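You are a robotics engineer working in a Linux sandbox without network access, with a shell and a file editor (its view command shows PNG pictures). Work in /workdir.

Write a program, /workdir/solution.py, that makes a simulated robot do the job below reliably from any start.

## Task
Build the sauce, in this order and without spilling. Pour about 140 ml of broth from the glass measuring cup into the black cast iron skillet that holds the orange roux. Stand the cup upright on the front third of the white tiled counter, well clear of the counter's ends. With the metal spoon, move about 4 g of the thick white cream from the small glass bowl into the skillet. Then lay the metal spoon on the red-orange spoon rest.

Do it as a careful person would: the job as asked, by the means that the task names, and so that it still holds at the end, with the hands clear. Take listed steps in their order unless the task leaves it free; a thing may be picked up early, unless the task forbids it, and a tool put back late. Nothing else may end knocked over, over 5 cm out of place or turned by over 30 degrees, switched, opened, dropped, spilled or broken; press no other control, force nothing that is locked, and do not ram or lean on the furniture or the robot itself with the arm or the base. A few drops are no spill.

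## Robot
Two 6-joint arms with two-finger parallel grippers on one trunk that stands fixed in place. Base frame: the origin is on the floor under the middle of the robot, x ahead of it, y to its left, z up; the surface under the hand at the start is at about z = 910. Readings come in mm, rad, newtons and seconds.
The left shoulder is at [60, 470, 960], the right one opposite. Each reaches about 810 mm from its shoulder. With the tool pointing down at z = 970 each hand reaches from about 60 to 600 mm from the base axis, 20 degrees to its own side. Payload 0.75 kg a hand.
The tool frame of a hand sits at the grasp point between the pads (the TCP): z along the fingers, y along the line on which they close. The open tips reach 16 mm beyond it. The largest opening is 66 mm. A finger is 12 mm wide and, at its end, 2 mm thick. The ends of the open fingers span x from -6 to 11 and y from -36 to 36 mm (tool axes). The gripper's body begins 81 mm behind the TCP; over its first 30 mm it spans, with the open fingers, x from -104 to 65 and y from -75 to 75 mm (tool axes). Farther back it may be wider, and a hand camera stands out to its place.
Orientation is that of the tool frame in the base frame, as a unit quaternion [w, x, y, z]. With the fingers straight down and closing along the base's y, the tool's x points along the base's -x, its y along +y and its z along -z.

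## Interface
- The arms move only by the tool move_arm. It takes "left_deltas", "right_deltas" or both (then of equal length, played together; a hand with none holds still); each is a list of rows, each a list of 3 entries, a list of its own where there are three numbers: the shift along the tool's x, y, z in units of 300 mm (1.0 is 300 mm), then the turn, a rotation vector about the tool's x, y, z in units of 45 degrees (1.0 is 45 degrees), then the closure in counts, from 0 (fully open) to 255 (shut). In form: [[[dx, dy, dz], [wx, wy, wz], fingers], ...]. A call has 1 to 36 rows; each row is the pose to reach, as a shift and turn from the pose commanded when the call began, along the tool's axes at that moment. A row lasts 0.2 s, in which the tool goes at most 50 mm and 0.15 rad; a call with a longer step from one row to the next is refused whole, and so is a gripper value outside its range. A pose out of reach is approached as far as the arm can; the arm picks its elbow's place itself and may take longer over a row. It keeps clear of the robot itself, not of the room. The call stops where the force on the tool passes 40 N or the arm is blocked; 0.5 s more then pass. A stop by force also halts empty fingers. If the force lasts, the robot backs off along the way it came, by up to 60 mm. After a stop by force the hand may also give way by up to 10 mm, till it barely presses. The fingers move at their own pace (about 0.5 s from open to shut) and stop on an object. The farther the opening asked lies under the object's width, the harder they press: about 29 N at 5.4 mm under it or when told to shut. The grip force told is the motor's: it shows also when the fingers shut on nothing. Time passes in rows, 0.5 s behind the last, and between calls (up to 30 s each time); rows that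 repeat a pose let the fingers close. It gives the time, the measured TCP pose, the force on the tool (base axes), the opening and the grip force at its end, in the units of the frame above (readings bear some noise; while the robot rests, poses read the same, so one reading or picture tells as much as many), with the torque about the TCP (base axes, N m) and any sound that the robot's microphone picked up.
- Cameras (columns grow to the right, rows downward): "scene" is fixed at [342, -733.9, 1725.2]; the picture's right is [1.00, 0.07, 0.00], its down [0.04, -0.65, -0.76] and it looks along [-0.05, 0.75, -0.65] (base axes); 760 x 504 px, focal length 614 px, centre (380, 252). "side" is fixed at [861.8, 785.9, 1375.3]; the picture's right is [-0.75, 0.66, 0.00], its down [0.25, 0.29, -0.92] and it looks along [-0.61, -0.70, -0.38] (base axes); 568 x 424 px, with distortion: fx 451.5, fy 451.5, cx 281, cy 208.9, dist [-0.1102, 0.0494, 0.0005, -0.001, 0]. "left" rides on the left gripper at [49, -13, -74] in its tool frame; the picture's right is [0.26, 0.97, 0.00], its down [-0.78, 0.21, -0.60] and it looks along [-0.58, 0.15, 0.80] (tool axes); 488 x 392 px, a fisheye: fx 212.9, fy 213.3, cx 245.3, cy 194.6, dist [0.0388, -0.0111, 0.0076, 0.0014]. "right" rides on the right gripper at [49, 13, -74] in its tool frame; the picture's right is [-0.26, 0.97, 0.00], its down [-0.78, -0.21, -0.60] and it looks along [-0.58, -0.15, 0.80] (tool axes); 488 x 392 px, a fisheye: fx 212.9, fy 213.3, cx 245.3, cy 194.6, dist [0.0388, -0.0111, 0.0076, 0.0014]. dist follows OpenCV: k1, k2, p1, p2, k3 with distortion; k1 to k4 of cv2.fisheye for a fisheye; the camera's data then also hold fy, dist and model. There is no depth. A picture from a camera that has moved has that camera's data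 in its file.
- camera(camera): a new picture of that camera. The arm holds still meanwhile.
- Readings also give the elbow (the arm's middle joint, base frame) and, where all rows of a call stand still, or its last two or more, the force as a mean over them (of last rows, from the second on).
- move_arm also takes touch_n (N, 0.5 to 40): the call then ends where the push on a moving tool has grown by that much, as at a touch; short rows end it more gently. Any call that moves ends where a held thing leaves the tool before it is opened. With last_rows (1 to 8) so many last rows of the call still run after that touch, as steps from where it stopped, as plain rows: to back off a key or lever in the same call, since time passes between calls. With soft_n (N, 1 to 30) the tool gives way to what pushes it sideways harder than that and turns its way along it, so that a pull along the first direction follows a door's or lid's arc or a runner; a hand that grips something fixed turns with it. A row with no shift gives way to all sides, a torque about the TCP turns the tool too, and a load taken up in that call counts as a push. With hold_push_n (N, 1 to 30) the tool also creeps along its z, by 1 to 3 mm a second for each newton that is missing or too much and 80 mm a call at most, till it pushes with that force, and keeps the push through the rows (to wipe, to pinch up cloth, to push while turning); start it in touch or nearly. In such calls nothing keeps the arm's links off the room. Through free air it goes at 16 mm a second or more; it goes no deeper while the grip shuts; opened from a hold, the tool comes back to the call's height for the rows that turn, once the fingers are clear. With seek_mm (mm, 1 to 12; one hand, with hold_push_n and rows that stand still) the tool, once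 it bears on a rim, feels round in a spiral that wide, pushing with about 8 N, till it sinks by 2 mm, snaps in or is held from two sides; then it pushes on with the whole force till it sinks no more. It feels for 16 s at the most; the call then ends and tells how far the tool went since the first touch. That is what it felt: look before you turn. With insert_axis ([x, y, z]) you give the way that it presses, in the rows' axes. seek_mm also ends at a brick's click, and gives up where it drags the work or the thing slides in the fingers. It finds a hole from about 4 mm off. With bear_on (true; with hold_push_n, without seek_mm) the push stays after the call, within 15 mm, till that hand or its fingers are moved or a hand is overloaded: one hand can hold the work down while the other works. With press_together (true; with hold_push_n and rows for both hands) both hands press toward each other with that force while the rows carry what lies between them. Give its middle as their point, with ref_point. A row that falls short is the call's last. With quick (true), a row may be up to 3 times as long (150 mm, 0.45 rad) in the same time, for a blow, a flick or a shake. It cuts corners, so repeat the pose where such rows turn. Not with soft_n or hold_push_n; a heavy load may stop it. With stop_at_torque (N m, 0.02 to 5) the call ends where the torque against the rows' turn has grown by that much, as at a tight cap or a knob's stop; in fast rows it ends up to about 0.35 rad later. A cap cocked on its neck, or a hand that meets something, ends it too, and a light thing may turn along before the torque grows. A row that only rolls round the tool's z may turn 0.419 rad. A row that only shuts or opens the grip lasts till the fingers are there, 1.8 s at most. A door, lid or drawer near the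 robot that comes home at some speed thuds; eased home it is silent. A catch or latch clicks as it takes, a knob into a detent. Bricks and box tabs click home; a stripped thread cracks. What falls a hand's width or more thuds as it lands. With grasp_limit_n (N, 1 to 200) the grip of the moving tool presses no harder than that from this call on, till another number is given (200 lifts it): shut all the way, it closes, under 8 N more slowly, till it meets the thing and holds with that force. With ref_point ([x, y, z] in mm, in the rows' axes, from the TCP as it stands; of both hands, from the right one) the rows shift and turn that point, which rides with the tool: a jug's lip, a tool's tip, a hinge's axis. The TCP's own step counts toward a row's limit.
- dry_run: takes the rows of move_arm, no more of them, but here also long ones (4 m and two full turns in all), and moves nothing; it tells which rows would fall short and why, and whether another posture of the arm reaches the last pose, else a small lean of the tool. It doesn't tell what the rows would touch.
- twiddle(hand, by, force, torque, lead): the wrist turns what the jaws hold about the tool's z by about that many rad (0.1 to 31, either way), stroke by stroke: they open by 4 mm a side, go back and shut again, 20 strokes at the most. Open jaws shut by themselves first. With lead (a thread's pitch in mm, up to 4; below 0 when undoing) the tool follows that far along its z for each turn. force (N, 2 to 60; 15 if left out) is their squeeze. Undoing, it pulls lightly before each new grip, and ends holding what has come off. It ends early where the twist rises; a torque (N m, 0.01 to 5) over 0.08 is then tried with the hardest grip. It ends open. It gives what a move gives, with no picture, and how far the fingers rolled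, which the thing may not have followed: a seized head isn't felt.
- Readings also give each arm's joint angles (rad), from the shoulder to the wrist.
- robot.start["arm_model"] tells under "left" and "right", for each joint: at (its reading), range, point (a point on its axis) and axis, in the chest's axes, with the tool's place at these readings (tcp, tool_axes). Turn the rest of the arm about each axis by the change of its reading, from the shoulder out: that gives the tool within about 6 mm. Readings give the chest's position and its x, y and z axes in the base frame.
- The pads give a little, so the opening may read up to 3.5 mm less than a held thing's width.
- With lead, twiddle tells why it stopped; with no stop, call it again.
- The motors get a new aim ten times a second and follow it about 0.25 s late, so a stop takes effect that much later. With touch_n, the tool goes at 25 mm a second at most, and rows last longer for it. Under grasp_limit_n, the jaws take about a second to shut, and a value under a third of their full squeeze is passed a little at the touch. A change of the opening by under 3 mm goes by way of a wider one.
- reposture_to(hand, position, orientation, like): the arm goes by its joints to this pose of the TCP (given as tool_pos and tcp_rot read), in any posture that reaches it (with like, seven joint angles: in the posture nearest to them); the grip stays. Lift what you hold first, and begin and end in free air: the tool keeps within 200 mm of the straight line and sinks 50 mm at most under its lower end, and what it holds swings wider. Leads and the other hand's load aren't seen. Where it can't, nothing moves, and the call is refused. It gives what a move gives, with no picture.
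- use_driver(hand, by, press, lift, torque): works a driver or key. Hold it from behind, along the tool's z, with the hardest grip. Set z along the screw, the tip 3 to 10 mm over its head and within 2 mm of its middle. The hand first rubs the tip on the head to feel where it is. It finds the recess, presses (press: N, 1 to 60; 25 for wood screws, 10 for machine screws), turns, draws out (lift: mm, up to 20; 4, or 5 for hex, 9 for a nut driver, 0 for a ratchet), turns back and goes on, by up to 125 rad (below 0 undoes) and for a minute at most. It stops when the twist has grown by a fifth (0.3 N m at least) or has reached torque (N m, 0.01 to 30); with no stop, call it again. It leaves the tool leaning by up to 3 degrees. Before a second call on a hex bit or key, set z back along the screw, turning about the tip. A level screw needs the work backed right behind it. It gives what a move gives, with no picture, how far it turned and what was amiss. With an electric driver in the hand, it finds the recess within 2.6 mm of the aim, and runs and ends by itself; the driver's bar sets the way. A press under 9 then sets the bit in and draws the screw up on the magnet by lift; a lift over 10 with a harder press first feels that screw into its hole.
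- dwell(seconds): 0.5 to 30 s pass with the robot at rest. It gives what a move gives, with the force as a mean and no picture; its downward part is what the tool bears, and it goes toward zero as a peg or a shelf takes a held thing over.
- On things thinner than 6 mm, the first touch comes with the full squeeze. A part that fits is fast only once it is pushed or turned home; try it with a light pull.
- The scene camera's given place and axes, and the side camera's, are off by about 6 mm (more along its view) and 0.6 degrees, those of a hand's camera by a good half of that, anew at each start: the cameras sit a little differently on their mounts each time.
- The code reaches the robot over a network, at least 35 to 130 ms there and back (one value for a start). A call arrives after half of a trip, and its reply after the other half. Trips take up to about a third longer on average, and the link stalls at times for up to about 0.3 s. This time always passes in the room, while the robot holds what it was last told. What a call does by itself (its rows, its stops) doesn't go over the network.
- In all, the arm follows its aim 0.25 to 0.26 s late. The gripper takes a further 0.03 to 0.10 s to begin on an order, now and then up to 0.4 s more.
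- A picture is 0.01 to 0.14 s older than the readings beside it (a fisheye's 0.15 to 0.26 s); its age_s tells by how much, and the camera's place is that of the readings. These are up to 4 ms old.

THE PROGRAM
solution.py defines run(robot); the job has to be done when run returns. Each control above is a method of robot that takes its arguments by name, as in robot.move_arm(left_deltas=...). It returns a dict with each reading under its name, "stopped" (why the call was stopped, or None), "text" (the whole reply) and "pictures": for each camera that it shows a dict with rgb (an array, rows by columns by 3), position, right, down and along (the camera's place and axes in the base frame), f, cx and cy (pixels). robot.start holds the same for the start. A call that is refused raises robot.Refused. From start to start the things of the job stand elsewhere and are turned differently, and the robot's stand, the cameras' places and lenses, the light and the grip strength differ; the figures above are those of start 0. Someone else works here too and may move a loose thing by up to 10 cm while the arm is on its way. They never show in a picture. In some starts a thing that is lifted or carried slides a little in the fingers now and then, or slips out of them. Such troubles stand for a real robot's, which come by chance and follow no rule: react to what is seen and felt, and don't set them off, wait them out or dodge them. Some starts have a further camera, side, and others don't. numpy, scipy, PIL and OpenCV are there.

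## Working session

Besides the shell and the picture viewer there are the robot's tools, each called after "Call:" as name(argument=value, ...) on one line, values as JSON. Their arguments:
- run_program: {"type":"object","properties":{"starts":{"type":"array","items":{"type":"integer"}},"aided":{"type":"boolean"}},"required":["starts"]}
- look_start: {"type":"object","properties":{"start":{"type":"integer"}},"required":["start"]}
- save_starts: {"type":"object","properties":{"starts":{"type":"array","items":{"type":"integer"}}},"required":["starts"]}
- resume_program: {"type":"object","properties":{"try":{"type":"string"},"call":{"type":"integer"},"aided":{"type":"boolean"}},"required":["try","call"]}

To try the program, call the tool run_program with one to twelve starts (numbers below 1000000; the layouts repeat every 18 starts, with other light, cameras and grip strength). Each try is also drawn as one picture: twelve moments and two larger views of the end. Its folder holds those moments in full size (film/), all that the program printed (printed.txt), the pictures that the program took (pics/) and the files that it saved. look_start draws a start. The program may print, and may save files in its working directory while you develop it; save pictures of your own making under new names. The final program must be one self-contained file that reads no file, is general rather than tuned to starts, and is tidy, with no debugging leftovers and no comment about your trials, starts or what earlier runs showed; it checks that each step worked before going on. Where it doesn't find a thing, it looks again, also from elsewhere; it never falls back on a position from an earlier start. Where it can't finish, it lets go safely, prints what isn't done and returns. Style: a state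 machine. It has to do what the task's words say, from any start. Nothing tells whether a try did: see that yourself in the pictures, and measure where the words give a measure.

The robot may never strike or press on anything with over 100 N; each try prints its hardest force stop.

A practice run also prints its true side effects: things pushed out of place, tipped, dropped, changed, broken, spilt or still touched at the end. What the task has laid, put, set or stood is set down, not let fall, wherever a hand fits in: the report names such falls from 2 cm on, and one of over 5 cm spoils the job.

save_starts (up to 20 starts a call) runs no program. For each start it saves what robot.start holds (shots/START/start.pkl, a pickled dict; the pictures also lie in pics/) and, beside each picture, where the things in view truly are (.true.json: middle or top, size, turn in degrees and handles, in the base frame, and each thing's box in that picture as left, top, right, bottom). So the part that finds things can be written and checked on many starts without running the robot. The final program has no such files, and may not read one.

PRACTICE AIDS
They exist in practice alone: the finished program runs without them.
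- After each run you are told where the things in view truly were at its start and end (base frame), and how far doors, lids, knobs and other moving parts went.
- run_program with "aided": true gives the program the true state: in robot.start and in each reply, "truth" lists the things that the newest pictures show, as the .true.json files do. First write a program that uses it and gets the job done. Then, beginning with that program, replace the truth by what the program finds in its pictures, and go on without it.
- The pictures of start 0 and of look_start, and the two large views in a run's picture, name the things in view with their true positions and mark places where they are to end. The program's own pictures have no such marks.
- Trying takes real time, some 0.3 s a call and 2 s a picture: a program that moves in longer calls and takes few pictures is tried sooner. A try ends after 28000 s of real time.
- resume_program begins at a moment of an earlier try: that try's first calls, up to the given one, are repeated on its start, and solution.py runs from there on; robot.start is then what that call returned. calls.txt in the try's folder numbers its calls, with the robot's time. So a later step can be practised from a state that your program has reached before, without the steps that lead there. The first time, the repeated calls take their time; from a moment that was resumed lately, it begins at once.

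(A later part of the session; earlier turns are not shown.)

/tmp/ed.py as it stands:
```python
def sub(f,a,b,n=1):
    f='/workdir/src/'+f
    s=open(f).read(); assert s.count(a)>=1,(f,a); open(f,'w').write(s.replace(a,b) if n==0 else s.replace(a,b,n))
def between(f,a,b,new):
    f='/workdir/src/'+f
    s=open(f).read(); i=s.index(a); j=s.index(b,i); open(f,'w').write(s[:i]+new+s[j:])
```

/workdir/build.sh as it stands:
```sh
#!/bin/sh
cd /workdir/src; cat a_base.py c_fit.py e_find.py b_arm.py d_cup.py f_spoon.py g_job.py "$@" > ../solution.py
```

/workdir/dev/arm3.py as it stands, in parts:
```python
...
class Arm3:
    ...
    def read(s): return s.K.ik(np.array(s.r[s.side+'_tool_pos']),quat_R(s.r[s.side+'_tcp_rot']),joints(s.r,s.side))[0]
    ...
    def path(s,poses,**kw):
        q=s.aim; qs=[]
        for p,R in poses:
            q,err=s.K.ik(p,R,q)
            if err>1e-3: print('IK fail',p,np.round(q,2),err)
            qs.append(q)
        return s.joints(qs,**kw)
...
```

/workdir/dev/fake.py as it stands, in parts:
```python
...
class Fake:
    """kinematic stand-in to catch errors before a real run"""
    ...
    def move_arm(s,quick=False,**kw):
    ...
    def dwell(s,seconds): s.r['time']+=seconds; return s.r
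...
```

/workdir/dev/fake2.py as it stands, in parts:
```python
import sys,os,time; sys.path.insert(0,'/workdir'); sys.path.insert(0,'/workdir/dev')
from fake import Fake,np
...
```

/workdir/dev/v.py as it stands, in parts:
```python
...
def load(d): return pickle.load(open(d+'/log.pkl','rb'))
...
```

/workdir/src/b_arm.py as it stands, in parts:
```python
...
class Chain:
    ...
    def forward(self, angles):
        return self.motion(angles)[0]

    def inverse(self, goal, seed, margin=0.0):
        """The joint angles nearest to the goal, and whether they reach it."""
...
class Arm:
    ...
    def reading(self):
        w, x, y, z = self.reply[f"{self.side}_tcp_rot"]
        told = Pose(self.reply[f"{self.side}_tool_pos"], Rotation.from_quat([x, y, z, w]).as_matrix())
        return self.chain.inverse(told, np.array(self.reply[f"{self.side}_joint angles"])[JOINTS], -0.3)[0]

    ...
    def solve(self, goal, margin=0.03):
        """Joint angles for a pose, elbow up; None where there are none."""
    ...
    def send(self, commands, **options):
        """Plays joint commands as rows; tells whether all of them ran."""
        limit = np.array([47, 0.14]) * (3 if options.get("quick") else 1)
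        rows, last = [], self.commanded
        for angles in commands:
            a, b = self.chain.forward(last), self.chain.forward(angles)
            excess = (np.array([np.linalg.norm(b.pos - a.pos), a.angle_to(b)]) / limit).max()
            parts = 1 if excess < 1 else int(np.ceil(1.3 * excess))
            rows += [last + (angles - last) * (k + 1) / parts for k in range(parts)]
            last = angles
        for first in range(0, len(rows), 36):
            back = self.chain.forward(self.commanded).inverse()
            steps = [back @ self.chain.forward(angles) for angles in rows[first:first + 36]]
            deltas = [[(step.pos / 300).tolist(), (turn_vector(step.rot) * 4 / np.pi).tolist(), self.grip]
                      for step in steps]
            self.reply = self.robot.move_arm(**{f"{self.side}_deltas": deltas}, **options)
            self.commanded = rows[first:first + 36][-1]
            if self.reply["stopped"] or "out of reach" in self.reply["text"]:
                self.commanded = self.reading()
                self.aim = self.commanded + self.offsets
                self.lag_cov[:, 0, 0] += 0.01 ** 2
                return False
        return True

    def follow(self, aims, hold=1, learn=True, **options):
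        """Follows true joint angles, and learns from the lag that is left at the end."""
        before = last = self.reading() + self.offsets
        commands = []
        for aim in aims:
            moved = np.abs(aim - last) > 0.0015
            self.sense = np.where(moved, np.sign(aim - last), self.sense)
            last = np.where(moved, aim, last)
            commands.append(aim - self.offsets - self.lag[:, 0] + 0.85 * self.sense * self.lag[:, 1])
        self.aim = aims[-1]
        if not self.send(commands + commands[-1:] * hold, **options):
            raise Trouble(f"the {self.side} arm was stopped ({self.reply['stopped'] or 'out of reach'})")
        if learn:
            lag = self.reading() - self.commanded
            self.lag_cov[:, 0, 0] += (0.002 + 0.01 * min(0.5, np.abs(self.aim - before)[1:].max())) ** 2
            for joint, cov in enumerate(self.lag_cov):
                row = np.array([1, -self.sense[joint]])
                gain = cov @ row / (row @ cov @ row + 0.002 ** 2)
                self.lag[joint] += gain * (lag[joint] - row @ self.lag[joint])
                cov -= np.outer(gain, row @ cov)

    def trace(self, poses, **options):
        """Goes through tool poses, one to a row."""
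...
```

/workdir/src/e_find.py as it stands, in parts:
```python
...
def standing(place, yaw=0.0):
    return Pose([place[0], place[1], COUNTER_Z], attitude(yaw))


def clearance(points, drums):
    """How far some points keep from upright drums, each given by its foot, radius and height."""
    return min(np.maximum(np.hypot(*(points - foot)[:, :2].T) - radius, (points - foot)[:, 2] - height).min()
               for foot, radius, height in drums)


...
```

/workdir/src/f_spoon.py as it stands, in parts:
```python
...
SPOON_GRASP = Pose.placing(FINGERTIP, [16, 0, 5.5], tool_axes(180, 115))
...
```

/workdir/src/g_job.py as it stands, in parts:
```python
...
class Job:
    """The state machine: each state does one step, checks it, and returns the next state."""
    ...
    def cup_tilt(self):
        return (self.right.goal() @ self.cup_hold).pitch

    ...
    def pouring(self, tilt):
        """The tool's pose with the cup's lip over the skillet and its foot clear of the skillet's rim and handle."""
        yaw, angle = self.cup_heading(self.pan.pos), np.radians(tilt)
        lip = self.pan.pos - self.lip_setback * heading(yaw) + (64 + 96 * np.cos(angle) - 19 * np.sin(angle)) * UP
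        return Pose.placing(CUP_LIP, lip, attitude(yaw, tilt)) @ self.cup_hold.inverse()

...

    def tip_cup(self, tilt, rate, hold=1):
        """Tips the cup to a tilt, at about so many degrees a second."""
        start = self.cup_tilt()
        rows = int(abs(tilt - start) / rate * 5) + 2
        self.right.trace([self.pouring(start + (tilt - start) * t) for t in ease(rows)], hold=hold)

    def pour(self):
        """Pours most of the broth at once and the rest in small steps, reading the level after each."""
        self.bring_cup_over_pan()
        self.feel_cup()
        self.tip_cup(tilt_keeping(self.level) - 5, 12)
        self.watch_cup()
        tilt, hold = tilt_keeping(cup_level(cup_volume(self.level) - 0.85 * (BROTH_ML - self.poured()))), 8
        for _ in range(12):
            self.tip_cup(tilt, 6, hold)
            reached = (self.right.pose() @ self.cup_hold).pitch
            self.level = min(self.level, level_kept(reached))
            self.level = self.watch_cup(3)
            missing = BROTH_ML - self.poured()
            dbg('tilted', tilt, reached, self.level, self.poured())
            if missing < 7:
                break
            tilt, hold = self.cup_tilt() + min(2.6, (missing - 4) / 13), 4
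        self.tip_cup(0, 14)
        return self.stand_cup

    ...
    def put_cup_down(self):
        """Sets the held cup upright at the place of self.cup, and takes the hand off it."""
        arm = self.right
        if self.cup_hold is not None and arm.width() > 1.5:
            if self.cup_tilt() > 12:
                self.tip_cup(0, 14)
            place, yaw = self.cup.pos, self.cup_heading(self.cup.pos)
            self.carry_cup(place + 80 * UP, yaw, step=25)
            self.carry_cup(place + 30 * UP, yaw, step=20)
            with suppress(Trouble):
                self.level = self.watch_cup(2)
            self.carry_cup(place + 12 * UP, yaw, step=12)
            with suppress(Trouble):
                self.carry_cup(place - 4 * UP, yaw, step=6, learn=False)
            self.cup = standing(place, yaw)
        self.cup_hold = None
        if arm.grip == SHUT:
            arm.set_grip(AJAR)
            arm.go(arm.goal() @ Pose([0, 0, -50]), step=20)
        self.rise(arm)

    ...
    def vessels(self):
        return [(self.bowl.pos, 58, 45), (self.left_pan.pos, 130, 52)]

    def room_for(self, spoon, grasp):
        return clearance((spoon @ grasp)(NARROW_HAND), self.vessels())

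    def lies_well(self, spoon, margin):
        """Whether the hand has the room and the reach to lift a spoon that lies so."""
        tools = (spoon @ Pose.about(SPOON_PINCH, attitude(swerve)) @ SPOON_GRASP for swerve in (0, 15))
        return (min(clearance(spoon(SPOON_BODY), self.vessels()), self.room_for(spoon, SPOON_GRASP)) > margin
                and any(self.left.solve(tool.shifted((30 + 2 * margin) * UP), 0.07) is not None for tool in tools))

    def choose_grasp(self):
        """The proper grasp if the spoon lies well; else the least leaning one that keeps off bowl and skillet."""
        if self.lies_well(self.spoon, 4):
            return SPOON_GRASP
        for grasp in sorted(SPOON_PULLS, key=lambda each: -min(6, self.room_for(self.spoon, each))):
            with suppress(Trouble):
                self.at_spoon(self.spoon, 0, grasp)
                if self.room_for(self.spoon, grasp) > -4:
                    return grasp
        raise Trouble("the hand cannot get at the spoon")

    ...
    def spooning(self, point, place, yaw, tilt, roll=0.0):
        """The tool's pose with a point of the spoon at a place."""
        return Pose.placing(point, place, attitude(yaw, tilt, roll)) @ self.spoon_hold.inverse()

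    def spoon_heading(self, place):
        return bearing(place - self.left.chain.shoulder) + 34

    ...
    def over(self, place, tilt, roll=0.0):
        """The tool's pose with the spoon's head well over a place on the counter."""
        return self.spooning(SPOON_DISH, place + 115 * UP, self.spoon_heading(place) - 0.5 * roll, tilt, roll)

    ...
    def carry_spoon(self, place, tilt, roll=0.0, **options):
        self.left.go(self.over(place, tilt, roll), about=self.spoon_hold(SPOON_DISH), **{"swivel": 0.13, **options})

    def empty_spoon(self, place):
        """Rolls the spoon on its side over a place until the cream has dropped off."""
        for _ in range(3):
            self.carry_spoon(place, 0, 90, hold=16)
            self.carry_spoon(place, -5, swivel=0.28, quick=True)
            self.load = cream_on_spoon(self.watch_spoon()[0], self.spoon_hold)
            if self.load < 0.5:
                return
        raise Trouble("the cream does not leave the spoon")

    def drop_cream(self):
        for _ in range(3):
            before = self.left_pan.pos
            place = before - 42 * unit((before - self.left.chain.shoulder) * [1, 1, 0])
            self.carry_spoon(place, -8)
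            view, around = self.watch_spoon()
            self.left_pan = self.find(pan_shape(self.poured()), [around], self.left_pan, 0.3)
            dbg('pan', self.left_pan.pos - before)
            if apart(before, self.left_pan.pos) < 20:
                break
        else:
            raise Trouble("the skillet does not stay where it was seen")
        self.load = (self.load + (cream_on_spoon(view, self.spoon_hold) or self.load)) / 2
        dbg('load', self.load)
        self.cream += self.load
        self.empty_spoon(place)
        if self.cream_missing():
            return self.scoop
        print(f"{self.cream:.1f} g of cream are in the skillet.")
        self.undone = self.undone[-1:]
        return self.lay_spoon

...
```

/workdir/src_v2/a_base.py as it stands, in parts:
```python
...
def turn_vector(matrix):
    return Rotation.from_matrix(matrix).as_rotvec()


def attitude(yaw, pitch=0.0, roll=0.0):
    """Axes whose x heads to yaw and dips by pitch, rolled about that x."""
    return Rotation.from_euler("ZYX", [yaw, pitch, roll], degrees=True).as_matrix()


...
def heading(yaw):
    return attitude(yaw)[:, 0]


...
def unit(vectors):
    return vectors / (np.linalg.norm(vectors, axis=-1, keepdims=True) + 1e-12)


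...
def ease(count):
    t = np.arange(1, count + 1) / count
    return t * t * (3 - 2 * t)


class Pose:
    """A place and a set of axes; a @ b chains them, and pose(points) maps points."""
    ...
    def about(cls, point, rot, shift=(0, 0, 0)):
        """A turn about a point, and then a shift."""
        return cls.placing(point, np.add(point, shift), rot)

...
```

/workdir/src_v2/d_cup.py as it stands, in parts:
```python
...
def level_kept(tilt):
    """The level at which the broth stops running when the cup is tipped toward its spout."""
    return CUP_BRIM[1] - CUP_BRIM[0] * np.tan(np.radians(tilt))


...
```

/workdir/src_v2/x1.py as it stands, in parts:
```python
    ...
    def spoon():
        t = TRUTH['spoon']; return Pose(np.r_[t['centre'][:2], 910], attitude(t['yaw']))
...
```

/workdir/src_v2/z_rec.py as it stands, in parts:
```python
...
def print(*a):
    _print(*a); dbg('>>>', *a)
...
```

```bash
cd /workdir; sed -n 44,54p runs/039_start26/calls.txt; head -3 runs/039_start26/calls.txt; cat > dev/t40.py <<'E'
import pickle,glob,sys,re,os
for d in sorted(glob.glob('/workdir/runs/0[23]*_start*')):
    if int(os.path.basename(d)[:3])<28: continue
    try: t=open(d+'/debug.txt').read()
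    except: continue
    w=[int(x) for x in re.findall(r' w(\d+) r pour.tip_cup',t)]
    p=open(d+'/printed.txt').read()
    tot=re.findall(r'wall (\d+)',p)
    al=[int(x) for x in re.findall(r't=[\d.]+ w(\d+) ',t)]
    if w: print(os.path.basename(d),'pour calls',w,'total',tot,'sum of move calls',sum(al))
E
python dev/t40.py
```

```text
44 69.3 s move_arm
45 71.7 s move_arm
46 71.8 s camera
47 74.9 s move_arm
48 75.0 s camera
49 82.9 s move_arm
50 87.9 s move_arm
51 90.3 s move_arm
52 91.9 s move_arm
53 92.0 s camera
54 93.6 s move_arm
1 1.2 s move_arm
2 2.8 s move_arm
3 2.9 s camera
031_start1 pour calls [12, 104, 56, 49, 71] total ['765'] sum of move calls 576
031_start12 pour calls [11, 113, 61, 55, 48] total ['903'] sum of move calls 671
031_start16 pour calls [11, 107, 58, 57, 66] total ['902'] sum of move calls 701
031_start5 pour calls [12, 107, 59, 62, 55] total ['984'] sum of move calls 750
031_start9 pour calls [13, 114, 72, 60] total ['968'] sum of move calls 601
035_start10 pour calls [23, 320, 157, 213] total ['2019'] sum of move calls 1589
035_start11 pour calls [22, 320, 140, 127, 192, 30, 17, 38, 63, 16, 9, 7, 14] total ['2148'] sum of move calls 1579
035_start13 pour calls [28, 284, 164, 127, 180] total ['1752'] sum of move calls 1448
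035_start14 pour calls [24, 299, 144, 135, 202] total ['1749'] sum of move calls 1377
035_start15 pour calls [26, 318, 143, 150, 164] total ['1667'] sum of move calls 1360
035_start17 pour calls [21, 308, 169, 126, 196] total ['1455'] sum of move calls 1203
035_start18 pour calls [26, 223, 171, 132, 153] total ['1392'] sum of move calls 1126
035_start22 pour calls [22, 264, 181, 136, 188] total ['2360'] sum of move calls 1911
035_start25 pour calls [22, 266, 170, 132, 184] total ['1516'] sum of move calls 1216
035_start27 pour calls [14, 246, 174, 127, 177] total ['1440'] sum of move calls 1184
035_start6 pour calls [26, 300, 172, 145, 166] total ['1564'] sum of move calls 1264
036_start10 pour calls [11, 139, 101, 84, 93] total ['1188'] sum of move calls 915
036_start14 pour calls [22, 126, 90, 84, 93, 14, 61, 53] total ['1243'] sum of move calls 959
036_start19 pour calls [16, 170, 90, 91] total ['1005'] sum of move calls 786
036_start21 pour calls [20, 178, 99, 66] total ['900'] sum of move calls 646
036_start22 pour calls [19, 179, 98, 61, 52] total ['967'] sum of move calls 739
036_start23 pour calls [17, 175, 104, 80, 65] total ['997'] sum of move calls 793
036_start26 pour calls [16, 173, 90, 95] total ['2035'] sum of move calls 1539
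036_start30 pour calls [34, 153, 95, 83, 64] total ['1926'] sum of move calls 1522
039_start10 pour calls [44] total ['1710'] sum of move calls 580
039_start12 pour calls [34] total ['1772'] sum of move calls 638
039_start14 pour calls [43] total ['2229'] sum of move calls 1006
039_start15 pour calls [49] total ['1783'] sum of move calls 676
039_start18 pour calls [46] total ['1730'] sum of move calls 588
039_start2 pour calls [41] total ['1757'] sum of move calls 635
039_start21 pour calls [61] total ['2010'] sum of move calls 848
039_start22 pour calls [155] total ['2301'] sum of move calls 1071
039_start25 pour calls [80] total ['1847'] sum of move calls 716
039_start26 pour calls [61] total ['1820'] sum of move calls 687
039_start27 pour calls [120] total ['1905'] sum of move calls 931
039_start30 pour calls [54] total ['1792'] sum of move calls 669
```

```bash
cd /workdir; cat > dev/t41.py <<'E'
import pickle,re,sys
for d in sys.argv[1:]:
    L=pickle.load(open(f'/workdir/runs/{d}/log.pkl','rb'))
    tot=int(re.findall(r'wall (\d+)',open(f'/workdir/runs/{d}/printed.txt').read())[0])
    s=sum(e['wall'] for e in L); cam=[e['wall'] for e in L if e['kind']=='camera']
    print(d,'total',tot,'answered calls',round(s),'rest',round(tot-s),'pics',len(cam),'mean pic',round(sum(cam)/len(cam),1),'longest answered',round(max(e['wall'] for e in L)))
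E
python dev/t41.py 039_start26 039_start14 039_start2 039_start21 039_start27 039_start18 036_start26 036_start10 035_start10 035_start22; uptime
```

```text
039_start26 total 1820 answered calls 1232 rest 588 pics 58 mean pic 6.5 longest answered 258
039_start14 total 2229 answered calls 1653 rest 576 pics 60 mean pic 7.7 longest answered 236
039_start2 total 1757 answered calls 1177 rest 580 pics 58 mean pic 6.9 longest answered 186
039_start21 total 2010 answered calls 1417 rest 593 pics 74 mean pic 5.9 longest answered 250
039_start27 total 1905 answered calls 1314 rest 591 pics 59 mean pic 6.2 longest answered 318
039_start18 total 1730 answered calls 1166 rest 564 pics 58 mean pic 6.8 longest answered 214
036_start26 total 2035 answered calls 1953 rest 82 pics 96 mean pic 4.3 longest answered 173
036_start10 total 1188 answered calls 1154 rest 34 pics 53 mean pic 4.4 longest answered 139
035_start10 total 2019 answered calls 1946 rest 73 pics 79 mean pic 4.5 longest answered 320
035_start22 total 2360 answered calls 2301 rest 59 pics 87 mean pic 4.5 longest answered 264
 23:40:52 up 14:58,  0 users,  load average: 0.13, 0.05, 0.01
```

View /workdir/runs/039_start14/film.png

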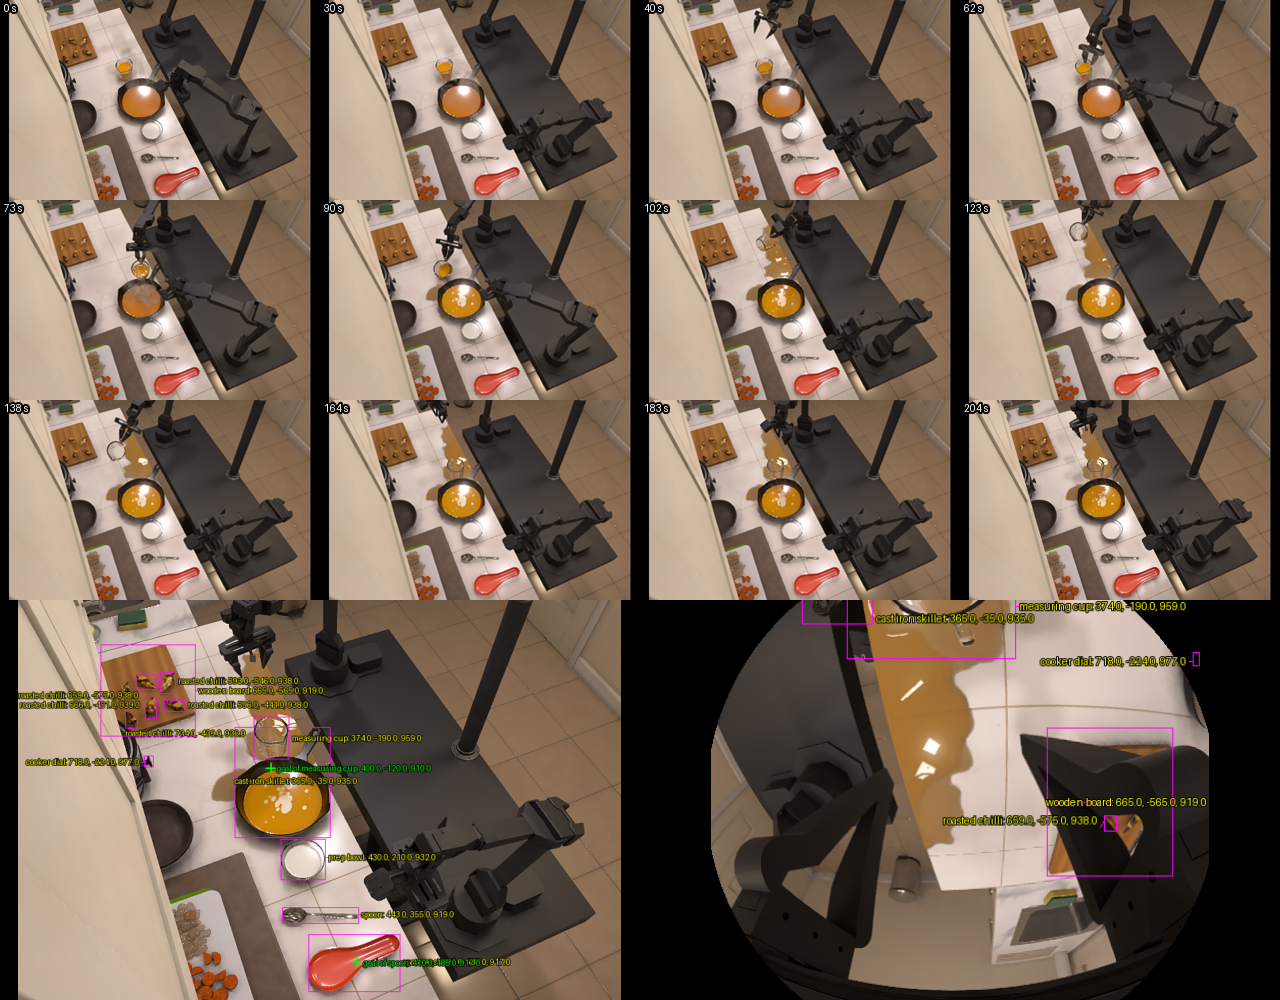

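```bash
cd /workdir/dev; cat ed.py; cat > /tmp/e1.py <<'E'
import sys; sys.path.insert(0,'/workdir/dev')
from ed import *
between('b_arm.py', '''        for first in range(0, len(rows), 36):''', '''    def follow(self, aims''', '''        for first in range(0, len(rows), 36):
            if not self.play(rows[first:first + 36], options):
                self.commanded = self.reading()
                self.aim = self.commanded + self.offsets
                self.lag_cov[:, 0, 0] += 0.01 ** 2
                return False
        return True

    def play(self, rows, options):
        """One call of the arm; tells whether it got to the last row. After a refusal the arm is read anew."""
        back = self.chain.forward(self.commanded).inverse()
        steps = [back @ self.chain.forward(angles) for angles in rows]
        deltas = [[(step.pos / 300).tolist(), (turn_vector(step.rot) * 4 / np.pi).tolist(), self.grip]
                  for step in steps]
        self.commanded = rows[-1]
        try:
            self.reply = self.robot.move_arm(**{f"{self.side}_deltas": deltas}, **options)
            return not self.reply["stopped"] and "out of reach" not in self.reply["text"]
        except self.robot.Refused as refusal:
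            print(f"{self.side} arm: {refusal}")
        for _ in range(3):
            with suppress(self.robot.Refused):
                self.reply = self.robot.dwell(seconds=0.5)
                break
        return np.abs(self.reading() - self.commanded).max() < 0.05

''')
between('g_job.py', '''    def tip_cup(self, tilt, rate, hold=1):''', '''    def pour(self):''', '''    def tip_cup(self, tilt, rate, hold=1):
        """Tips the cup to a tilt, at about so many degrees a second, in stages of two seconds at most."""
        start = self.cup_tilt()
        stages = int(abs(tilt - start) / rate / 2) + 1
        for stage in range(stages):
            shares = (stage + ease(int(abs(tilt - start) / rate * 5 / stages) + 2)) / stages
            self.right.trace([self.pouring(start + (tilt - start) * t) for t in shares],
                             hold=hold if stage == stages - 1 else 0, learn=stage == stages - 1)

''')
sub('g_job.py', '''            if self.cup_tilt() > 12:
''', '''            if self.cup_tilt() > 12:
                self.level = min(self.level, level_kept(self.cup_tilt()))
''')
E
python /tmp/e1.py; cd ..; sed -n '/def send/,/def follow/p' src/b_arm.py; sed -n '/def tip_cup/,/def pour(/p' src/g_job.py; python - <<'E'
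import json,glob
f=sorted(glob.glob('/workdir/shots/0/**/*.true.json',recursive=True))[0]
for t in json.load(open(f)) if isinstance(json.load(open(f)),list) else json.load(open(f))['things']:
    if 'counter' in t['name']: print(t)
E
```

```text
def sub(f,a,b,n=1):
    f='/workdir/src/'+f
    s=open(f).read(); assert s.count(a)>=1,(f,a); open(f,'w').write(s.replace(a,b) if n==0 else s.replace(a,b,n))
def between(f,a,b,new):
    f='/workdir/src/'+f
    s=open(f).read(); i=s.index(a); j=s.index(b,i); open(f,'w').write(s[:i]+new+s[j:])
    def send(self, commands, **options):
        """Plays joint commands as rows; tells whether all of them ran."""
        limit = np.array([47, 0.14]) * (3 if options.get("quick") else 1)
        rows, last = [], self.commanded
        for angles in commands:
            a, b = self.chain.forward(last), self.chain.forward(angles)
            excess = (np.array([np.linalg.norm(b.pos - a.pos), a.angle_to(b)]) / limit).max()
            parts = 1 if excess < 1 else int(np.ceil(1.3 * excess))
            rows += [last + (angles - last) * (k + 1) / parts for k in range(parts)]
            last = angles
        for first in range(0, len(rows), 36):
            if not self.play(rows[first:first + 36], options):
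                self.commanded = self.reading()
                self.aim = self.commanded + self.offsets
                self.lag_cov[:, 0, 0] += 0.01 ** 2
                return False
        return True

    def play(self, rows, options):
        """One call of the arm; tells whether it got to the last row. After a refusal the arm is read anew."""
        back = self.chain.forward(self.commanded).inverse()
        steps = [back @ self.chain.forward(angles) for angles in rows]
        deltas = [[(step.pos / 300).tolist(), (turn_vector(step.rot) * 4 / np.pi).tolist(), self.grip]
                  for step in steps]
        self.commanded = rows[-1]
        try:
            self.reply = self.robot.move_arm(**{f"{self.side}_deltas": deltas}, **options)
            return not self.reply["stopped"] and "out of reach" not in self.reply["text"]
        except self.robot.Refused as refusal:
            print(f"{self.side} arm: {refusal}")
        for _ in range(3):
            with suppress(self.robot.Refused):
                self.reply = self.robot.dwell(seconds=0.5)
                break
        return np.abs(self.reading() - self.commanded).max() < 0.05

    def follow(self, aims, hold=1, learn=True, **options):
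    def tip_cup(self, tilt, rate, hold=1):
        """Tips the cup to a tilt, at about so many degrees a second, in stages of two seconds at most."""
        start = self.cup_tilt()
        stages = int(abs(tilt - start) / rate / 2) + 1
        for stage in range(stages):
            shares = (stage + ease(int(abs(tilt - start) / rate * 5 / stages) + 2)) / stages
            self.right.trace([self.pouring(start + (tilt - start) * t) for t in shares],
                             hold=hold if stage == stages - 1 else 0, learn=stage == stages - 1)

    def pour(self):
{'name': 'front counter', 'top': [350.0, -120.0, 910.0], 'size': [1240.0, 230.0], 'yaw': -90.0}
```

```bash
cd /workdir/dev; cat fake2.py; grep -n "pour.tip_cup" ../runs/036_start22/debug.txt ../runs/036_start14/debug.txt | cut -c1-200; grep -n -E "tilted|standing" ../runs/036_start22/debug.txt ../runs/036_start14/debug.txt ../runs/036_start30/debug.txt; sed -n 40,56p ../runs/036_start22/calls.txt
```

```text
import sys,os,time; sys.path.insert(0,'/workdir'); sys.path.insert(0,'/workdir/dev')
from fake import Fake,np
os.chdir('/tmp'); import solution as C
def go(n,seed=None):
    R=Fake(n); T={t['name']:t for t in R.start['truth']}; R.r['text']='time'
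    def tp(n):
        t=T[n]; c=np.array(t['centre'][:2]); y=t['yaw']
        if n=='measuring cup': y+=180; c=c+17*C.heading(y)[:2]
        if n=='cast iron skillet': c=c-66*C.heading(y)[:2]
        if n=='spoon rest': y+=90
        return C.standing(c,y)
    N={'skillet':'cast iron skillet','bowl of cream':'prep bowl'}; W={k:tp(k) for k in('measuring cup','cast iron skillet','spoon','spoon rest','prep bowl')}; S={'level':73.2}
    roll=yaw=0; g=np.random.default_rng(seed)
    if seed is not None:
        roll,yaw=g.choice([-17,0,17]),g.uniform(-5,5)
        for _ in range(500):
            sp=C.standing(W['spoon'].pos+g.uniform(40,100)*C.heading(g.uniform(0,360)),W['spoon'].yaw+g.uniform(-15,15) if seed%2 else g.uniform(0,360))
            dr=[(W['prep bowl'].pos,48,45),(W['cast iron skillet'].pos,125,52)]+[(W['spoon rest']([x,0,0]),r,20) for x,r in C.REST_DRUMS]
            if C.clearance(sp(C.SPOON_BODY),dr)>0 and W['prep bowl'].pos[0]-150<sp.pos[0]<W['prep bowl'].pos[0]+100: break
        W['spoon']=sp
    def sight(s,v,g=None,e=0):
        k=N.get(s.name,s.name); j=C.JOBS[0]
        if k=='spoon' and j.spoon is not None: return C.Sighting(1,j.spoon,1)
        if k=='measuring cup' and j.first_level and j.level<70: return C.Sighting(1,j.cup,1)
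        return C.Sighting(1,W[k],1)
    C.Shape.sight=C.Shape.fit=sight; C.Arm.calibrate=lambda s,v:None
    C.place_for_cup=lambda v,c,p:c.pos-[20,0,0]; C.measure_standing_cup=lambda v,g,l:(g,73.2 if l==70 else l)
    C.measure_held_cup=lambda v,h,l,ls,p,sp:C.HeldCup(1,1,h,l); C.measure_held_spoon=lambda v,h,sp:(C.SPOON_GRASP.inverse()@C.Pose.about(C.SPOON_PINCH,C.attitude(yaw,0,roll)),1)
    C.cream_on_spoon=lambda v,h:0. if 'empty' in C.LOG[-1]['tag'] else 4.
    C.Arm.width=lambda s:4.5 if s.side=='right' else 3.2
    out=[]; C.print=lambda *a:out.append(' '.join(map(str,a))); t=time.time()
    C.LOG.clear(); C._run(C.Recorder(R)); j=C.JOBS[0]
    pull=any('pull' in e['tag'] for e in C.LOG)
    print(n,seed,np.round(W['spoon'].pos[:2]),round(W['spoon'].yaw),'roll',roll,'pull' if pull else '','time',round(R.r['time']),'calls',len(C.LOG),'cpu',round(time.time()-t),[o for o in out if ':' in o])
if sys.argv[1:2]==['r']:
    for s in range(int(sys.argv[2]),int(sys.argv[3])): go(s%18,s+s//18)
else:
    for n in (map(int,sys.argv[1:]) if sys.argv[1:] else range(18)): go(n)
../runs/036_start22/debug.txt:54:   #46 t=73.8 w19 r pour.tip_cup aim [ 303.8 -124.4 1061.8] err [-0.9  1.9  1.2] rot [0.5 0.  0.6] F [-11.6, -15.0, -15.8] w 4.6 q [0.92 0.08 1.48 0.08 1.38 2.78] ([32
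../runs/036_start22/debug.txt:57:   #48 t=80.6 w179 r pour.tip_cup aim [ 307.1 -114.2 1082.9] err [-1.5  2.3  1.5] rot [ 0.4 -0.3  0. ] F [-14.6, -22.3, -19.5] w 4.6 q [ 0.99  0.43  0.9  -0.05  2.    
../runs/036_start22/debug.txt:61:   #50 t=83.2 w98 r pour.tip_cup aim [ 308.2 -111.  1084.7] err [ 0.2 -0.2  0.2] rot [ 0.4 -0.1 -0.1] F [-15.2, -24.9, -19.7] w 4.6 q [ 0.99  0.49  0.8  -0.07  2.08  2
../runs/036_start22/debug.txt:65:   #52 t=85.3 w61 r pour.tip_cup aim [ 308.5 -110.  1085.2] err [ 1.2 -0.5  0.8] rot [0.  0.1 0.2] F [-16.2, -25.2, -19.9] w 4.6 q [ 1.    0.51  0.77 -0.07  2.1   2.83
../runs/036_start22/debug.txt:69:   #54 t=90.5 w52 r pour.tip_cup aim [ 306.6 -116.2 1030.4] err [ 0.1 -2.2 -6.4] rot [-1.1  0.5  0.1] F [11.7, 12.9, -2.0] w 4.3 q [ 0.86 -0.09  1.9   0.33  0.78  2.55
../runs/036_start14/debug.txt:53:   #45 t=70.6 w22 r pour.tip_cup aim [ 340.5 -144.1 1058.9] err [-0.4  1.9  2.2] rot [ 0.2 -0.3  0.1] F [-12.7, -14.1, -15.2] w 4.6 q [0.82 0.11 1.46 0.08 1.38 2.78] (
../runs/036_start14/debug.txt:56:   #47 t=76.1 w126 r pour.tip_cup aim [ 344.7 -134.2 1076.1] err [0.3 1.2 1.4] rot [ 0.4 -0.1  0.1] F [-13.5, -16.1, -15.6] w 4.6 q [ 0.87  0.35  1.04 -0.01  1.82  2.8
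../runs/036_start14/debug.txt:60:   #49 t=78.5 w90 r pour.tip_cup aim [ 345.2 -133.  1076.9] err [-0.3 -0.6  0.7] rot [ 0.3 -0.1 -0. ] F [-14.4, -18.7, -17.3] w 4.6 q [ 0.88  0.38  0.99 -0.02  1.86  2
../runs/036_start14/debug.txt:64:   #51 t=80.6 w84 r pour.tip_cup aim [ 345.4 -132.5 1077.2] err [0.9 0.  0.5] rot [ 0.2  0.  -0. ] F [-15.6, -19.6, -17.7] w 4.6 q [ 0.88  0.39  0.98 -0.03  1.88  2.83
../runs/036_start14/debug.txt:68:   #53 t=85.6 w93 r pour.tip_cup aim [ 345.3 -132.8 1023. ] err [-0.1 -1.5 -6.3] rot [-0.9  0.4 -0.2] F [15.0, 13.7, -3.3] w 4.8 q [ 0.74 -0.09  1.97  0.51  0.64  2.38
../runs/036_start14/debug.txt:100:   #77 t=121.4 w14 r pour.tip_cup aim [ 341.7 -142.3 1076.4] err [-1.5  2.4 -0.4] rot [0.9 0.1 0.7] F [-14.6, -18.5, -16.8] w 4.4 q [ 0.87  0.35  1.05 -0.03  1.85  2.
../runs/036_start14/debug.txt:103:   #79 t=125.5 w61 r pour.tip_cup aim [ 344.2 -136.4 1081.3] err [0.5 0.7 0.9] rot [0.3 0.1 0. ] F [-16.1, -20.4, -16.2] w 4.4 q [ 0.89  0.5   0.81 -0.07  2.07  2.82]
../runs/036_start14/debug.txt:107:   #81 t=130.6 w53 r pour.tip_cup aim [ 342.8 -139.8 1026.3] err [ 0.1 -2.6 -6.1] rot [-1.   0.7 -0.2] F [14.0, 13.5, -2.2] w 4.4 q [ 0.75 -0.07  1.88  0.34  0.8   2.
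../runs/036_start22/debug.txt:34:standing [ 372.95 -190.8   914.09] 44.29 73.27 0.0
../runs/036_start22/debug.txt:60:tilted 45.45 45.0 53.94 98.99
../runs/036_start22/debug.txt:64:tilted 48.77 48.41 47.68 128.86
../runs/036_start22/debug.txt:68:tilted 49.6 49.61 44.25 144.83
../runs/036_start22/debug.txt:82:standing [ 340.16 -187.97  917.86] 57.62 44.72 142.63
../runs/036_start14/debug.txt:34:standing [ 427.93 -195.92  911.45] 44.59 72.72 0.0
../runs/036_start14/debug.txt:59:tilted 45.83 45.37 49.9 115.45
../runs/036_start14/debug.txt:63:tilted 47.41 47.12 46.97 129.25
../runs/036_start14/debug.txt:67:tilted 47.93 47.79 45.79 134.74
../runs/036_start14/debug.txt:81:standing [ 397.11 -192.09  914.8 ] 52.8 50.27 113.7
../runs/036_start14/debug.txt:106:tilted 47.95 47.72 43.26 146.4
../runs/036_start14/debug.txt:120:standing [ 393.03 -193.11  914.84] 52.55 44.46 140.87
../runs/036_start30/debug.txt:34:standing [ 426.65 -143.45  910.24] 44.14 72.94 0.0
../runs/036_start30/debug.txt:60:tilted 45.68 45.35 54.36 95.14
../runs/036_start30/debug.txt:64:tilted 48.25 47.88 49.15 120.15
../runs/036_start30/debug.txt:68:tilted 49.37 49.1 45.12 139.02
../runs/036_start30/debug.txt:82:standing [ 390.78 -139.53  913.49] 56.36 48.21 124.58
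40 64.2 s camera
41 66.0 s move_arm
42 66.1 s camera
43 68.0 s move_arm
44 70.5 s move_arm
45 70.6 s camera
46 73.8 s move_arm
47 73.9 s camera
48 80.6 s move_arm
49 80.7 s camera
50 83.2 s move_arm
51 83.3 s camera
52 85.3 s move_arm
53 85.4 s camera
54 90.5 s move_arm
55 92.9 s move_arm
56 94.5 s move_arm
```

```bash
cd /workdir; ./build.sh z_rec.py; cd dev; cat > t42.py <<'E'
import sys,os; sys.path.insert(0,'/workdir'); sys.path.insert(0,'/workdir/dev')
from fake import Fake,np
os.chdir('/tmp'); import solution as C
R=Fake(16); j=C.Job(R); arm=j.left
for pan in ([412,-38,910],[412,62,910],[362,12,910],[362,-38,910],[440,-70,910]):
  pan=np.array(pan,float); place=pan-42*C.unit((pan-arm.chain.shoulder)*[1,1,0])
  for hr in (-17,0,17):
    j.spoon_hold=C.SPOON_GRASP.inverse()@C.Pose.about(C.SPOON_PINCH,C.attitude(0,0,hr))
    arm.aim=arm.solve(j.over(place,-8)); out=[]
    for share in (0,0.25,0.5,0.65,0.8,1):
        p=j.spooning(C.SPOON_DISH,place+115*C.UP,j.spoon_heading(place)-share*90,0,90)
        q=arm.aim
        for t in np.linspace(0,1,12)[1:]:
            q,ok=arm.chain.inverse(j.spooning(C.SPOON_DISH,place+115*C.UP,j.spoon_heading(place)-share*90*t,0,90*t),q)
        out.append((share,ok,np.round(q[1:5],1).tolist()))
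    print(pan[:2],hr,[(s,q) if ok else (s,'X',q) for s,ok,q in out[1:5]])
E
python t42.py
```

```text
[412. -38.] -17 [(0.25, [0.8, 1.3, -1.7, 1.8]), (0.5, [0.6, 1.8, -2.0, 1.6]), (0.65, [0.5, 2.0, -2.2, 1.4]), (0.8, [0.4, 2.1, -2.5, 1.3])]
[412. -38.] 0 [(0.25, [0.7, 1.2, -1.5, 1.8]), (0.5, [0.5, 1.7, -1.7, 1.4]), (0.65, [0.3, 1.9, -2.0, 1.2]), (0.8, [0.3, 2.1, -2.3, 1.0])]
[412. -38.] 17 [(0.25, [0.7, 1.2, -1.3, 1.7]), (0.5, [0.4, 1.7, -1.4, 1.2]), (0.65, [0.2, 1.9, -1.6, 0.9]), (0.8, [0.2, 2.0, -1.9, 0.6])]
[412.  62.] -17 [(0.25, [0.6, 1.7, -1.6, 1.9]), (0.5, [0.4, 2.1, -1.9, 1.7]), (0.65, [0.3, 2.3, -2.1, 1.5]), (0.8, [0.3, 2.4, -2.5, 1.4])]
[412.  62.] 0 [(0.25, [0.5, 1.6, -1.4, 1.8]), (0.5, [0.3, 2.0, -1.7, 1.5]), (0.65, [0.2, 2.2, -1.9, 1.3]), (0.8, [0.1, 2.4, -2.3, 1.1])]
[412.  62.] 17 [(0.25, [0.4, 1.6, -1.2, 1.7]), (0.5, [0.2, 2.0, -1.4, 1.3]), (0.65, [0.0, 2.2, -1.7, 1.0]), (0.8, [-0.1, 2.3, -2.0, 0.7])]
[362.  12.] -17 [(0.25, [0.6, 1.6, -1.6, 1.9]), (0.5, [0.4, 2.0, -1.9, 1.7]), (0.65, [0.3, 2.2, -2.2, 1.5]), (0.8, [0.3, 2.4, -2.5, 1.4])]
[362.  12.] 0 [(0.25, [0.5, 1.6, -1.4, 1.8]), (0.5, [0.3, 2.0, -1.7, 1.4]), (0.65, [0.2, 2.2, -1.9, 1.2]), (0.8, [0.1, 2.3, -2.3, 1.1])]
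[362.  12.] 17 [(0.25, [0.5, 1.6, -1.2, 1.7]), (0.5, [0.2, 2.0, -1.5, 1.3]), (0.65, [0.1, 2.1, -1.7, 1.0]), (0.8, [-0.0, 2.3, -2.0, 0.7])]
[362. -38.] -17 [(0.25, [0.7, 1.4, -1.7, 1.9]), (0.5, [0.5, 1.9, -1.9, 1.6]), (0.65, [0.4, 2.1, -2.2, 1.5]), (0.8, [0.4, 2.2, -2.5, 1.4])]
[362. -38.] 0 [(0.25, [0.7, 1.4, -1.5, 1.8]), (0.5, [0.4, 1.8, -1.7, 1.4]), (0.65, [0.3, 2.0, -2.0, 1.2]), (0.8, [0.2, 2.2, -2.3, 1.0])]
[362. -38.] 17 [(0.25, [0.6, 1.3, -1.3, 1.7]), (0.5, [0.3, 1.8, -1.5, 1.2]), (0.65, [0.2, 2.0, -1.7, 1.0]), (0.8, [0.1, 2.1, -2.0, 0.7])]
[440. -70.] -17 [(0.25, [1.0, 1.0, -1.8, 1.8]), (0.5, [0.7, 1.6, -2.0, 1.5]), (0.65, [0.6, 1.8, -2.2, 1.4]), (0.8, [0.5, 1.9, -2.5, 1.2])]
[440. -70.] 0 [(0.25, [0.9, 0.9, -1.5, 1.7]), (0.5, [0.6, 1.5, -1.7, 1.3]), (0.65, [0.5, 1.8, -1.9, 1.1]), (0.8, [0.4, 1.9, -2.3, 0.9])]
[440. -70.] 17 [(0.25, [0.8, 0.9, -1.3, 1.7]), (0.5, [0.5, 1.5, -1.4, 1.2]), (0.65, [0.4, 1.7, -1.6, 0.9]), (0.8, [0.3, 1.8, -1.9, 0.6])]
```

```bash
cd /workdir/dev; python fake2.py r 34 35; grep -n -E " l (scoop|drop)|>>>" /tmp/debug.txt | sed -E 's/err .* w 3.2//' | cut -c1-200 | head -14; python - <<'E'
import sys,os; sys.path.insert(0,'/workdir'); sys.path.insert(0,'/workdir/dev')
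from fake import Fake,np
os.chdir('/tmp'); import solution as C
R=Fake(16); j=C.Job(R); arm=j.left
print(arm.chain.low,arm.chain.high)
E
```

```text
16 35 [455. 133.] -19 roll -17 pull time 428 calls 280 cpu 4 ['drop_cream: the left arm cannot reach [ 339.  -70. 1029.]', 'drop_cream: the left arm cannot reach [ 339.  -70. 1029.]', 'drop_cream: the left arm cannot reach [ 339.  -70. 1029.]', 'drop_cream: the left arm cannot reach [ 339.  -70. 1029.]', 'drop_cream: the left arm cannot reach [ 339.  -70. 1029.]', 'Not done: the cream is not in the skillet; the spoon is not on its rest.']
115:   #91 t=123.8 w0 l scoop.watch_bowl.move_left aim [ 393.4  139.3 1046.6]  q [ 0.95  0.36  1.17 -0.41  1.6  -2.4 ] ([364.0, 165.0, 919.0], -7.0, 0, 910.0)
118:   #93 t=125.4 w0 l scoop.watch_bowl aim [ 377.3   72.9 1040.7]  q [ 0.98  0.85  0.31 -0.25  2.14 -2.65] ([364.0, 165.0, 919.0], -7.0, 0, 910.0)
119:   #94 t=126.8 w0 l scoop.watch_bowl aim [ 381.1   72.  1003.5]  q [ 0.95  0.88  0.38 -0.19  2.1  -2.64] ([364.0, 165.0, 919.0], -7.0, 0, 910.0)
123:   #96 t=130.0 w0 l scoop.dip aim [384.   71.3 976.8]  q [ 0.95  0.83  0.57 -0.17  1.96 -2.62] ([364.0, 165.0, 919.0], -7.0, 0, 910.0)
125:   #97 t=132.8 w0 l scoop.dip aim [376.4  73.1 997. ]  q [ 1.16  0.38  1.44 -0.77  1.22 -2.02] ([364.0, 165.0, 919.0], -7.0, 0, 910.0)
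169:   #134 t=191.6 w0 l scoop.watch_bowl.move_left aim [ 393.4  139.3 1046.6]  q [ 0.95  0.36  1.17 -0.41  1.6  -2.4 ] ([364.0, 165.0, 919.0], -7.0, 0, 910.0)
172:   #136 t=193.2 w0 l scoop.watch_bowl aim [ 377.3   72.9 1040.7]  q [ 0.98  0.85  0.31 -0.25  2.14 -2.65] ([364.0, 165.0, 919.0], -7.0, 0, 910.0)
173:   #137 t=194.6 w0 l scoop.watch_bowl aim [ 381.1   72.  1003.5]  q [ 0.95  0.88  0.38 -0.19  2.1  -2.64] ([364.0, 165.0, 919.0], -7.0, 0, 910.0)
177:   #139 t=197.8 w0 l scoop.dip aim [384.   71.3 976.8]  q [ 0.95  0.83  0.57 -0.17  1.96 -2.62] ([364.0, 165.0, 919.0], -7.0, 0, 910.0)
179:   #140 t=200.6 w0 l scoop.dip aim [376.4  73.1 997. ]  q [ 1.16  0.38  1.44 -0.77  1.22 -2.02] ([364.0, 165.0, 919.0], -7.0, 0, 910.0)
223:   #177 t=259.4 w0 l scoop.watch_bowl.move_left aim [ 393.4  139.3 1046.6]  q [ 0.95  0.36  1.17 -0.41  1.6  -2.4 ] ([364.0, 165.0, 919.0], -7.0, 0, 910.0)
226:   #179 t=261.0 w0 l scoop.watch_bowl aim [ 377.3   72.9 1040.7]  q [ 0.98  0.85  0.31 -0.25  2.14 -2.65] ([364.0, 165.0, 919.0], -7.0, 0, 910.0)
227:   #180 t=262.4 w0 l scoop.watch_bowl aim [ 381.1   72.  1003.5]  q [ 0.95  0.88  0.38 -0.19  2.1  -2.64] ([364.0, 165.0, 919.0], -7.0, 0, 910.0)
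231:   #182 t=265.6 w0 l scoop.dip aim [384.   71.3 976.8]  q [ 0.95  0.83  0.57 -0.17  1.96 -2.62] ([364.0, 165.0, 919.0], -7.0, 0, 910.0)
[-3.05 -1.82  0.03 -3.05 -1.83 -3.05] [3.05 1.22 3.11 3.05 2.2  3.05]
```

```bash
cd /workdir/dev; cat > /tmp/e2.py <<'E'
import sys; sys.path.insert(0,'/workdir/dev')
from ed import *
sub('g_job.py', '''    def drop_cream(self):
        for _ in range(3):
            before = self.left_pan.pos
            place = before - 42 * unit((before - self.left.chain.shoulder) * [1, 1, 0])
''', '''    def drop_place(self):
        """A place in the near half of the skillet that the spoon can be brought over."""
        inward = unit((self.left.chain.shoulder - self.left_pan.pos) * [1, 1, 0])
        places = [self.left_pan.pos + way * inward for way in (42, 52, 62, 72)]
        return next((place for place in places if self.left.solve(self.over(place, -8)) is not None), places[-1])

    def drop_cream(self):
        for _ in range(3):
            before, place = self.left_pan.pos, self.drop_place()
''')
E
python /tmp/e2.py; cd ..; ./build.sh z_rec.py; cd dev; python fake2.py r 34 35; python fake2.py | cut -c1-200
```

```text
16 35 [455. 133.] -19 roll -17 pull time 219 calls 147 cpu 2 ['drop_cream: the left arm cannot reach [ 334.  -66. 1030.]']
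0 None [343. 369.] 171 roll 0  time 156 calls 108 cpu 4 []
1 None [368. 381.] -3 roll 0  time 147 calls 105 cpu 1 []
2 None [340. 390.] -90 roll 0 pull time 170 calls 119 cpu 2 []
3 None [447. 331.] -166 roll 0  time 148 calls 105 cpu 2 []
4 None [297. 334.] 4 roll 0  time 148 calls 105 cpu 1 []
5 None [346. 224.] 4 roll 0  time 148 calls 105 cpu 1 []
6 None [395. 320.] -15 roll 0  time 146 calls 103 cpu 1 []
7 None [365. 367.] 167 roll 0  time 156 calls 108 cpu 4 []
8 None [255. 311.] 84 roll 0  time 156 calls 108 cpu 1 []
9 None [319. 386.] -162 roll 0  time 158 calls 108 cpu 2 []
10 None [370. 313.] 169 roll 0  time 149 calls 107 cpu 1 []
11 None [404. 408.] 155 roll 0  time 163 calls 109 cpu 2 []
12 None [386. 420.] 165 roll 0  time 155 calls 109 cpu 2 []
13 None [425. 351.] 147 roll 0  time 155 calls 108 cpu 5 []
14 None [443. 355.] -23 roll 0  time 157 calls 109 cpu 5 []
15 None [375. 319.] 6 roll 0 pull time 161 calls 116 cpu 1 []
16 None [364. 165.] -7 roll 0  time 147 calls 103 cpu 1 []
17 None [314. 255.] -176 roll 0  time 149 calls 105 cpu 1 []
```

```bash
cd /workdir/dev; python - <<'E'
import sys; sys.path.insert(0,'/workdir/dev')
from ed import *
sub('g_job.py','''        return next((place for place in places if self.left.solve(self.over(place, -8)) is not None), places[-1])''','''        return next((at for at in places if self.left.solve(self.over(at, -8), 0.15) is not None), places[-1])''')
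E
cd ..; ./build.sh z_rec.py; cd dev; python fake2.py r 34 35; grep -E " l (drop)|>>>" /tmp/debug.txt | sed -E 's/err .* w 3.2//' | cut -c1-200 | head; cat > t43.py <<'E'
import sys,os; sys.path.insert(0,'/workdir'); sys.path.insert(0,'/workdir/dev')
from fake import Fake,np
os.chdir('/tmp'); import solution as C
for n in range(18):
    R=Fake(n); j=C.Job(R); T={t['name']:t for t in R.start['truth']}
    def tp(n):
        t=T[n]; c=np.array(t['centre'][:2]); y=t['yaw']
        if n=='cast iron skillet': c=c-66*C.heading(y)[:2]
        return C.standing(c,y)
    j.bowl,j.left_pan,j.spoon=tp('prep bowl'),tp('cast iron skillet'),tp('spoon')
    print(n,'body',round(C.clearance(j.spoon(C.SPOON_BODY),j.vessels()),1),'hand',round(j.room_for(j.spoon,C.SPOON_GRASP),1),j.lies_well(j.spoon,4),j.lies_well(j.spoon,0),j.spoon.pos,j.spoon.yaw,j.bowl.pos)
E
python t43.py
```

```text
16 35 [455. 133.] -19 roll -17 pull time 219 calls 147 cpu 2 ['drop_cream: the left arm cannot reach [ 334.  -66. 1030.]']
   #99 t=135.2 w0 l drop_cream.carry_spoon aim [ 332.6  -67.6 1030.6]  q [ 1.29  0.93  0.3  -0.62  1.69 -2.48] ([364.0, 165.0, 919.0], -7.0, 0, 910.0)
   #101 t=143.0 w0 l drop_cream.empty_spoon.carry_spoon aim [ 353.9  -43.4 1024.8]  q [ 1.36  0.76  1.39 -1.98  1.46 -2.61] ([364.0, 165.0, 919.0], -7.0, 0, 910.0)
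0 body 88.2 hand 32.5 True True [343. 369. 910.] 171.0 [380. 210. 910.]
1 body 96.7 hand 49.4 True True [368. 381. 910.] -3.0000000000000004 [380. 210. 910.]
2 body -7.6 hand 53.2 False False [340. 390. 910.] -89.99999999999999 [380. 260. 910.]
3 body 84.1 hand 50.1 True True [447. 331. 910.] -166.0 [430. 160. 910.]
4 body 52.4 hand 33.9 True True [297. 334. 910.] 4.0 [380. 210. 910.]
5 body 43.0 hand 13.2 True True [346. 224. 910.] 4.0 [380. 110. 910.]
6 body 84.0 hand 38.3 True True [395. 320. 910.] -15.000000000000002 [380. 160. 910.]
7 body 86.8 hand 29.0 True True [365. 367. 910.] 167.0 [380. 210. 910.]
8 body 72.5 hand 26.9 True True [255. 311. 910.] 84.0 [399. 310. 910.]
9 body 77.0 hand 20.9 True True [319. 386. 910.] -162.0 [380. 260. 910.]
10 body 75.5 hand 31.1 True True [370. 313. 910.] 169.0 [430. 160. 910.]
11 body 81.8 hand 23.3 True True [404. 408. 910.] 155.0 [380. 260. 910.]
12 body 79.9 hand 32.8 True True [386. 420. 910.] 165.0 [430. 260. 910.]
13 body 52.3 hand 11.1 True True [425. 351. 910.] 147.0 [430. 210. 910.]
14 body 61.7 hand 29.7 True True [443. 355. 910.] -23.000000000000004 [430. 210. 910.]
15 body 47.8 hand 3.2 False True [375. 319. 910.] 6.000000000000001 [380. 210. 910.]
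16 body 19.7 hand 20.0 True True [364. 165. 910.] -7.0 [430.  60. 910.]
17 body 86.3 hand 29.5 True True [314. 255. 910.] -176.0 [380. 110. 910.]
```

```bash
cd /workdir/dev; python - <<'E'
import sys; sys.path.insert(0,'/workdir/dev')
from ed import *
sub('g_job.py','self.carry_spoon(place, -5, swivel=0.28','self.carry_spoon(place, -8, swivel=0.28')
sub('g_job.py','self.lies_well(self.spoon, 4)','self.lies_well(self.spoon, 2)')
E
cd ..; ./build.sh z_rec.py; cd dev; python fake2.py r 34 35; python fake2.py 2 15 16
```

```text
16 35 [455. 133.] -19 roll -17 pull time 163 calls 114 cpu 1 []
2 None [340. 390.] -90 roll 0 pull time 170 calls 119 cpu 2 []
15 None [375. 319.] 6 roll 0  time 147 calls 105 cpu 1 []
16 None [364. 165.] -7 roll 0  time 147 calls 103 cpu 1 []
```

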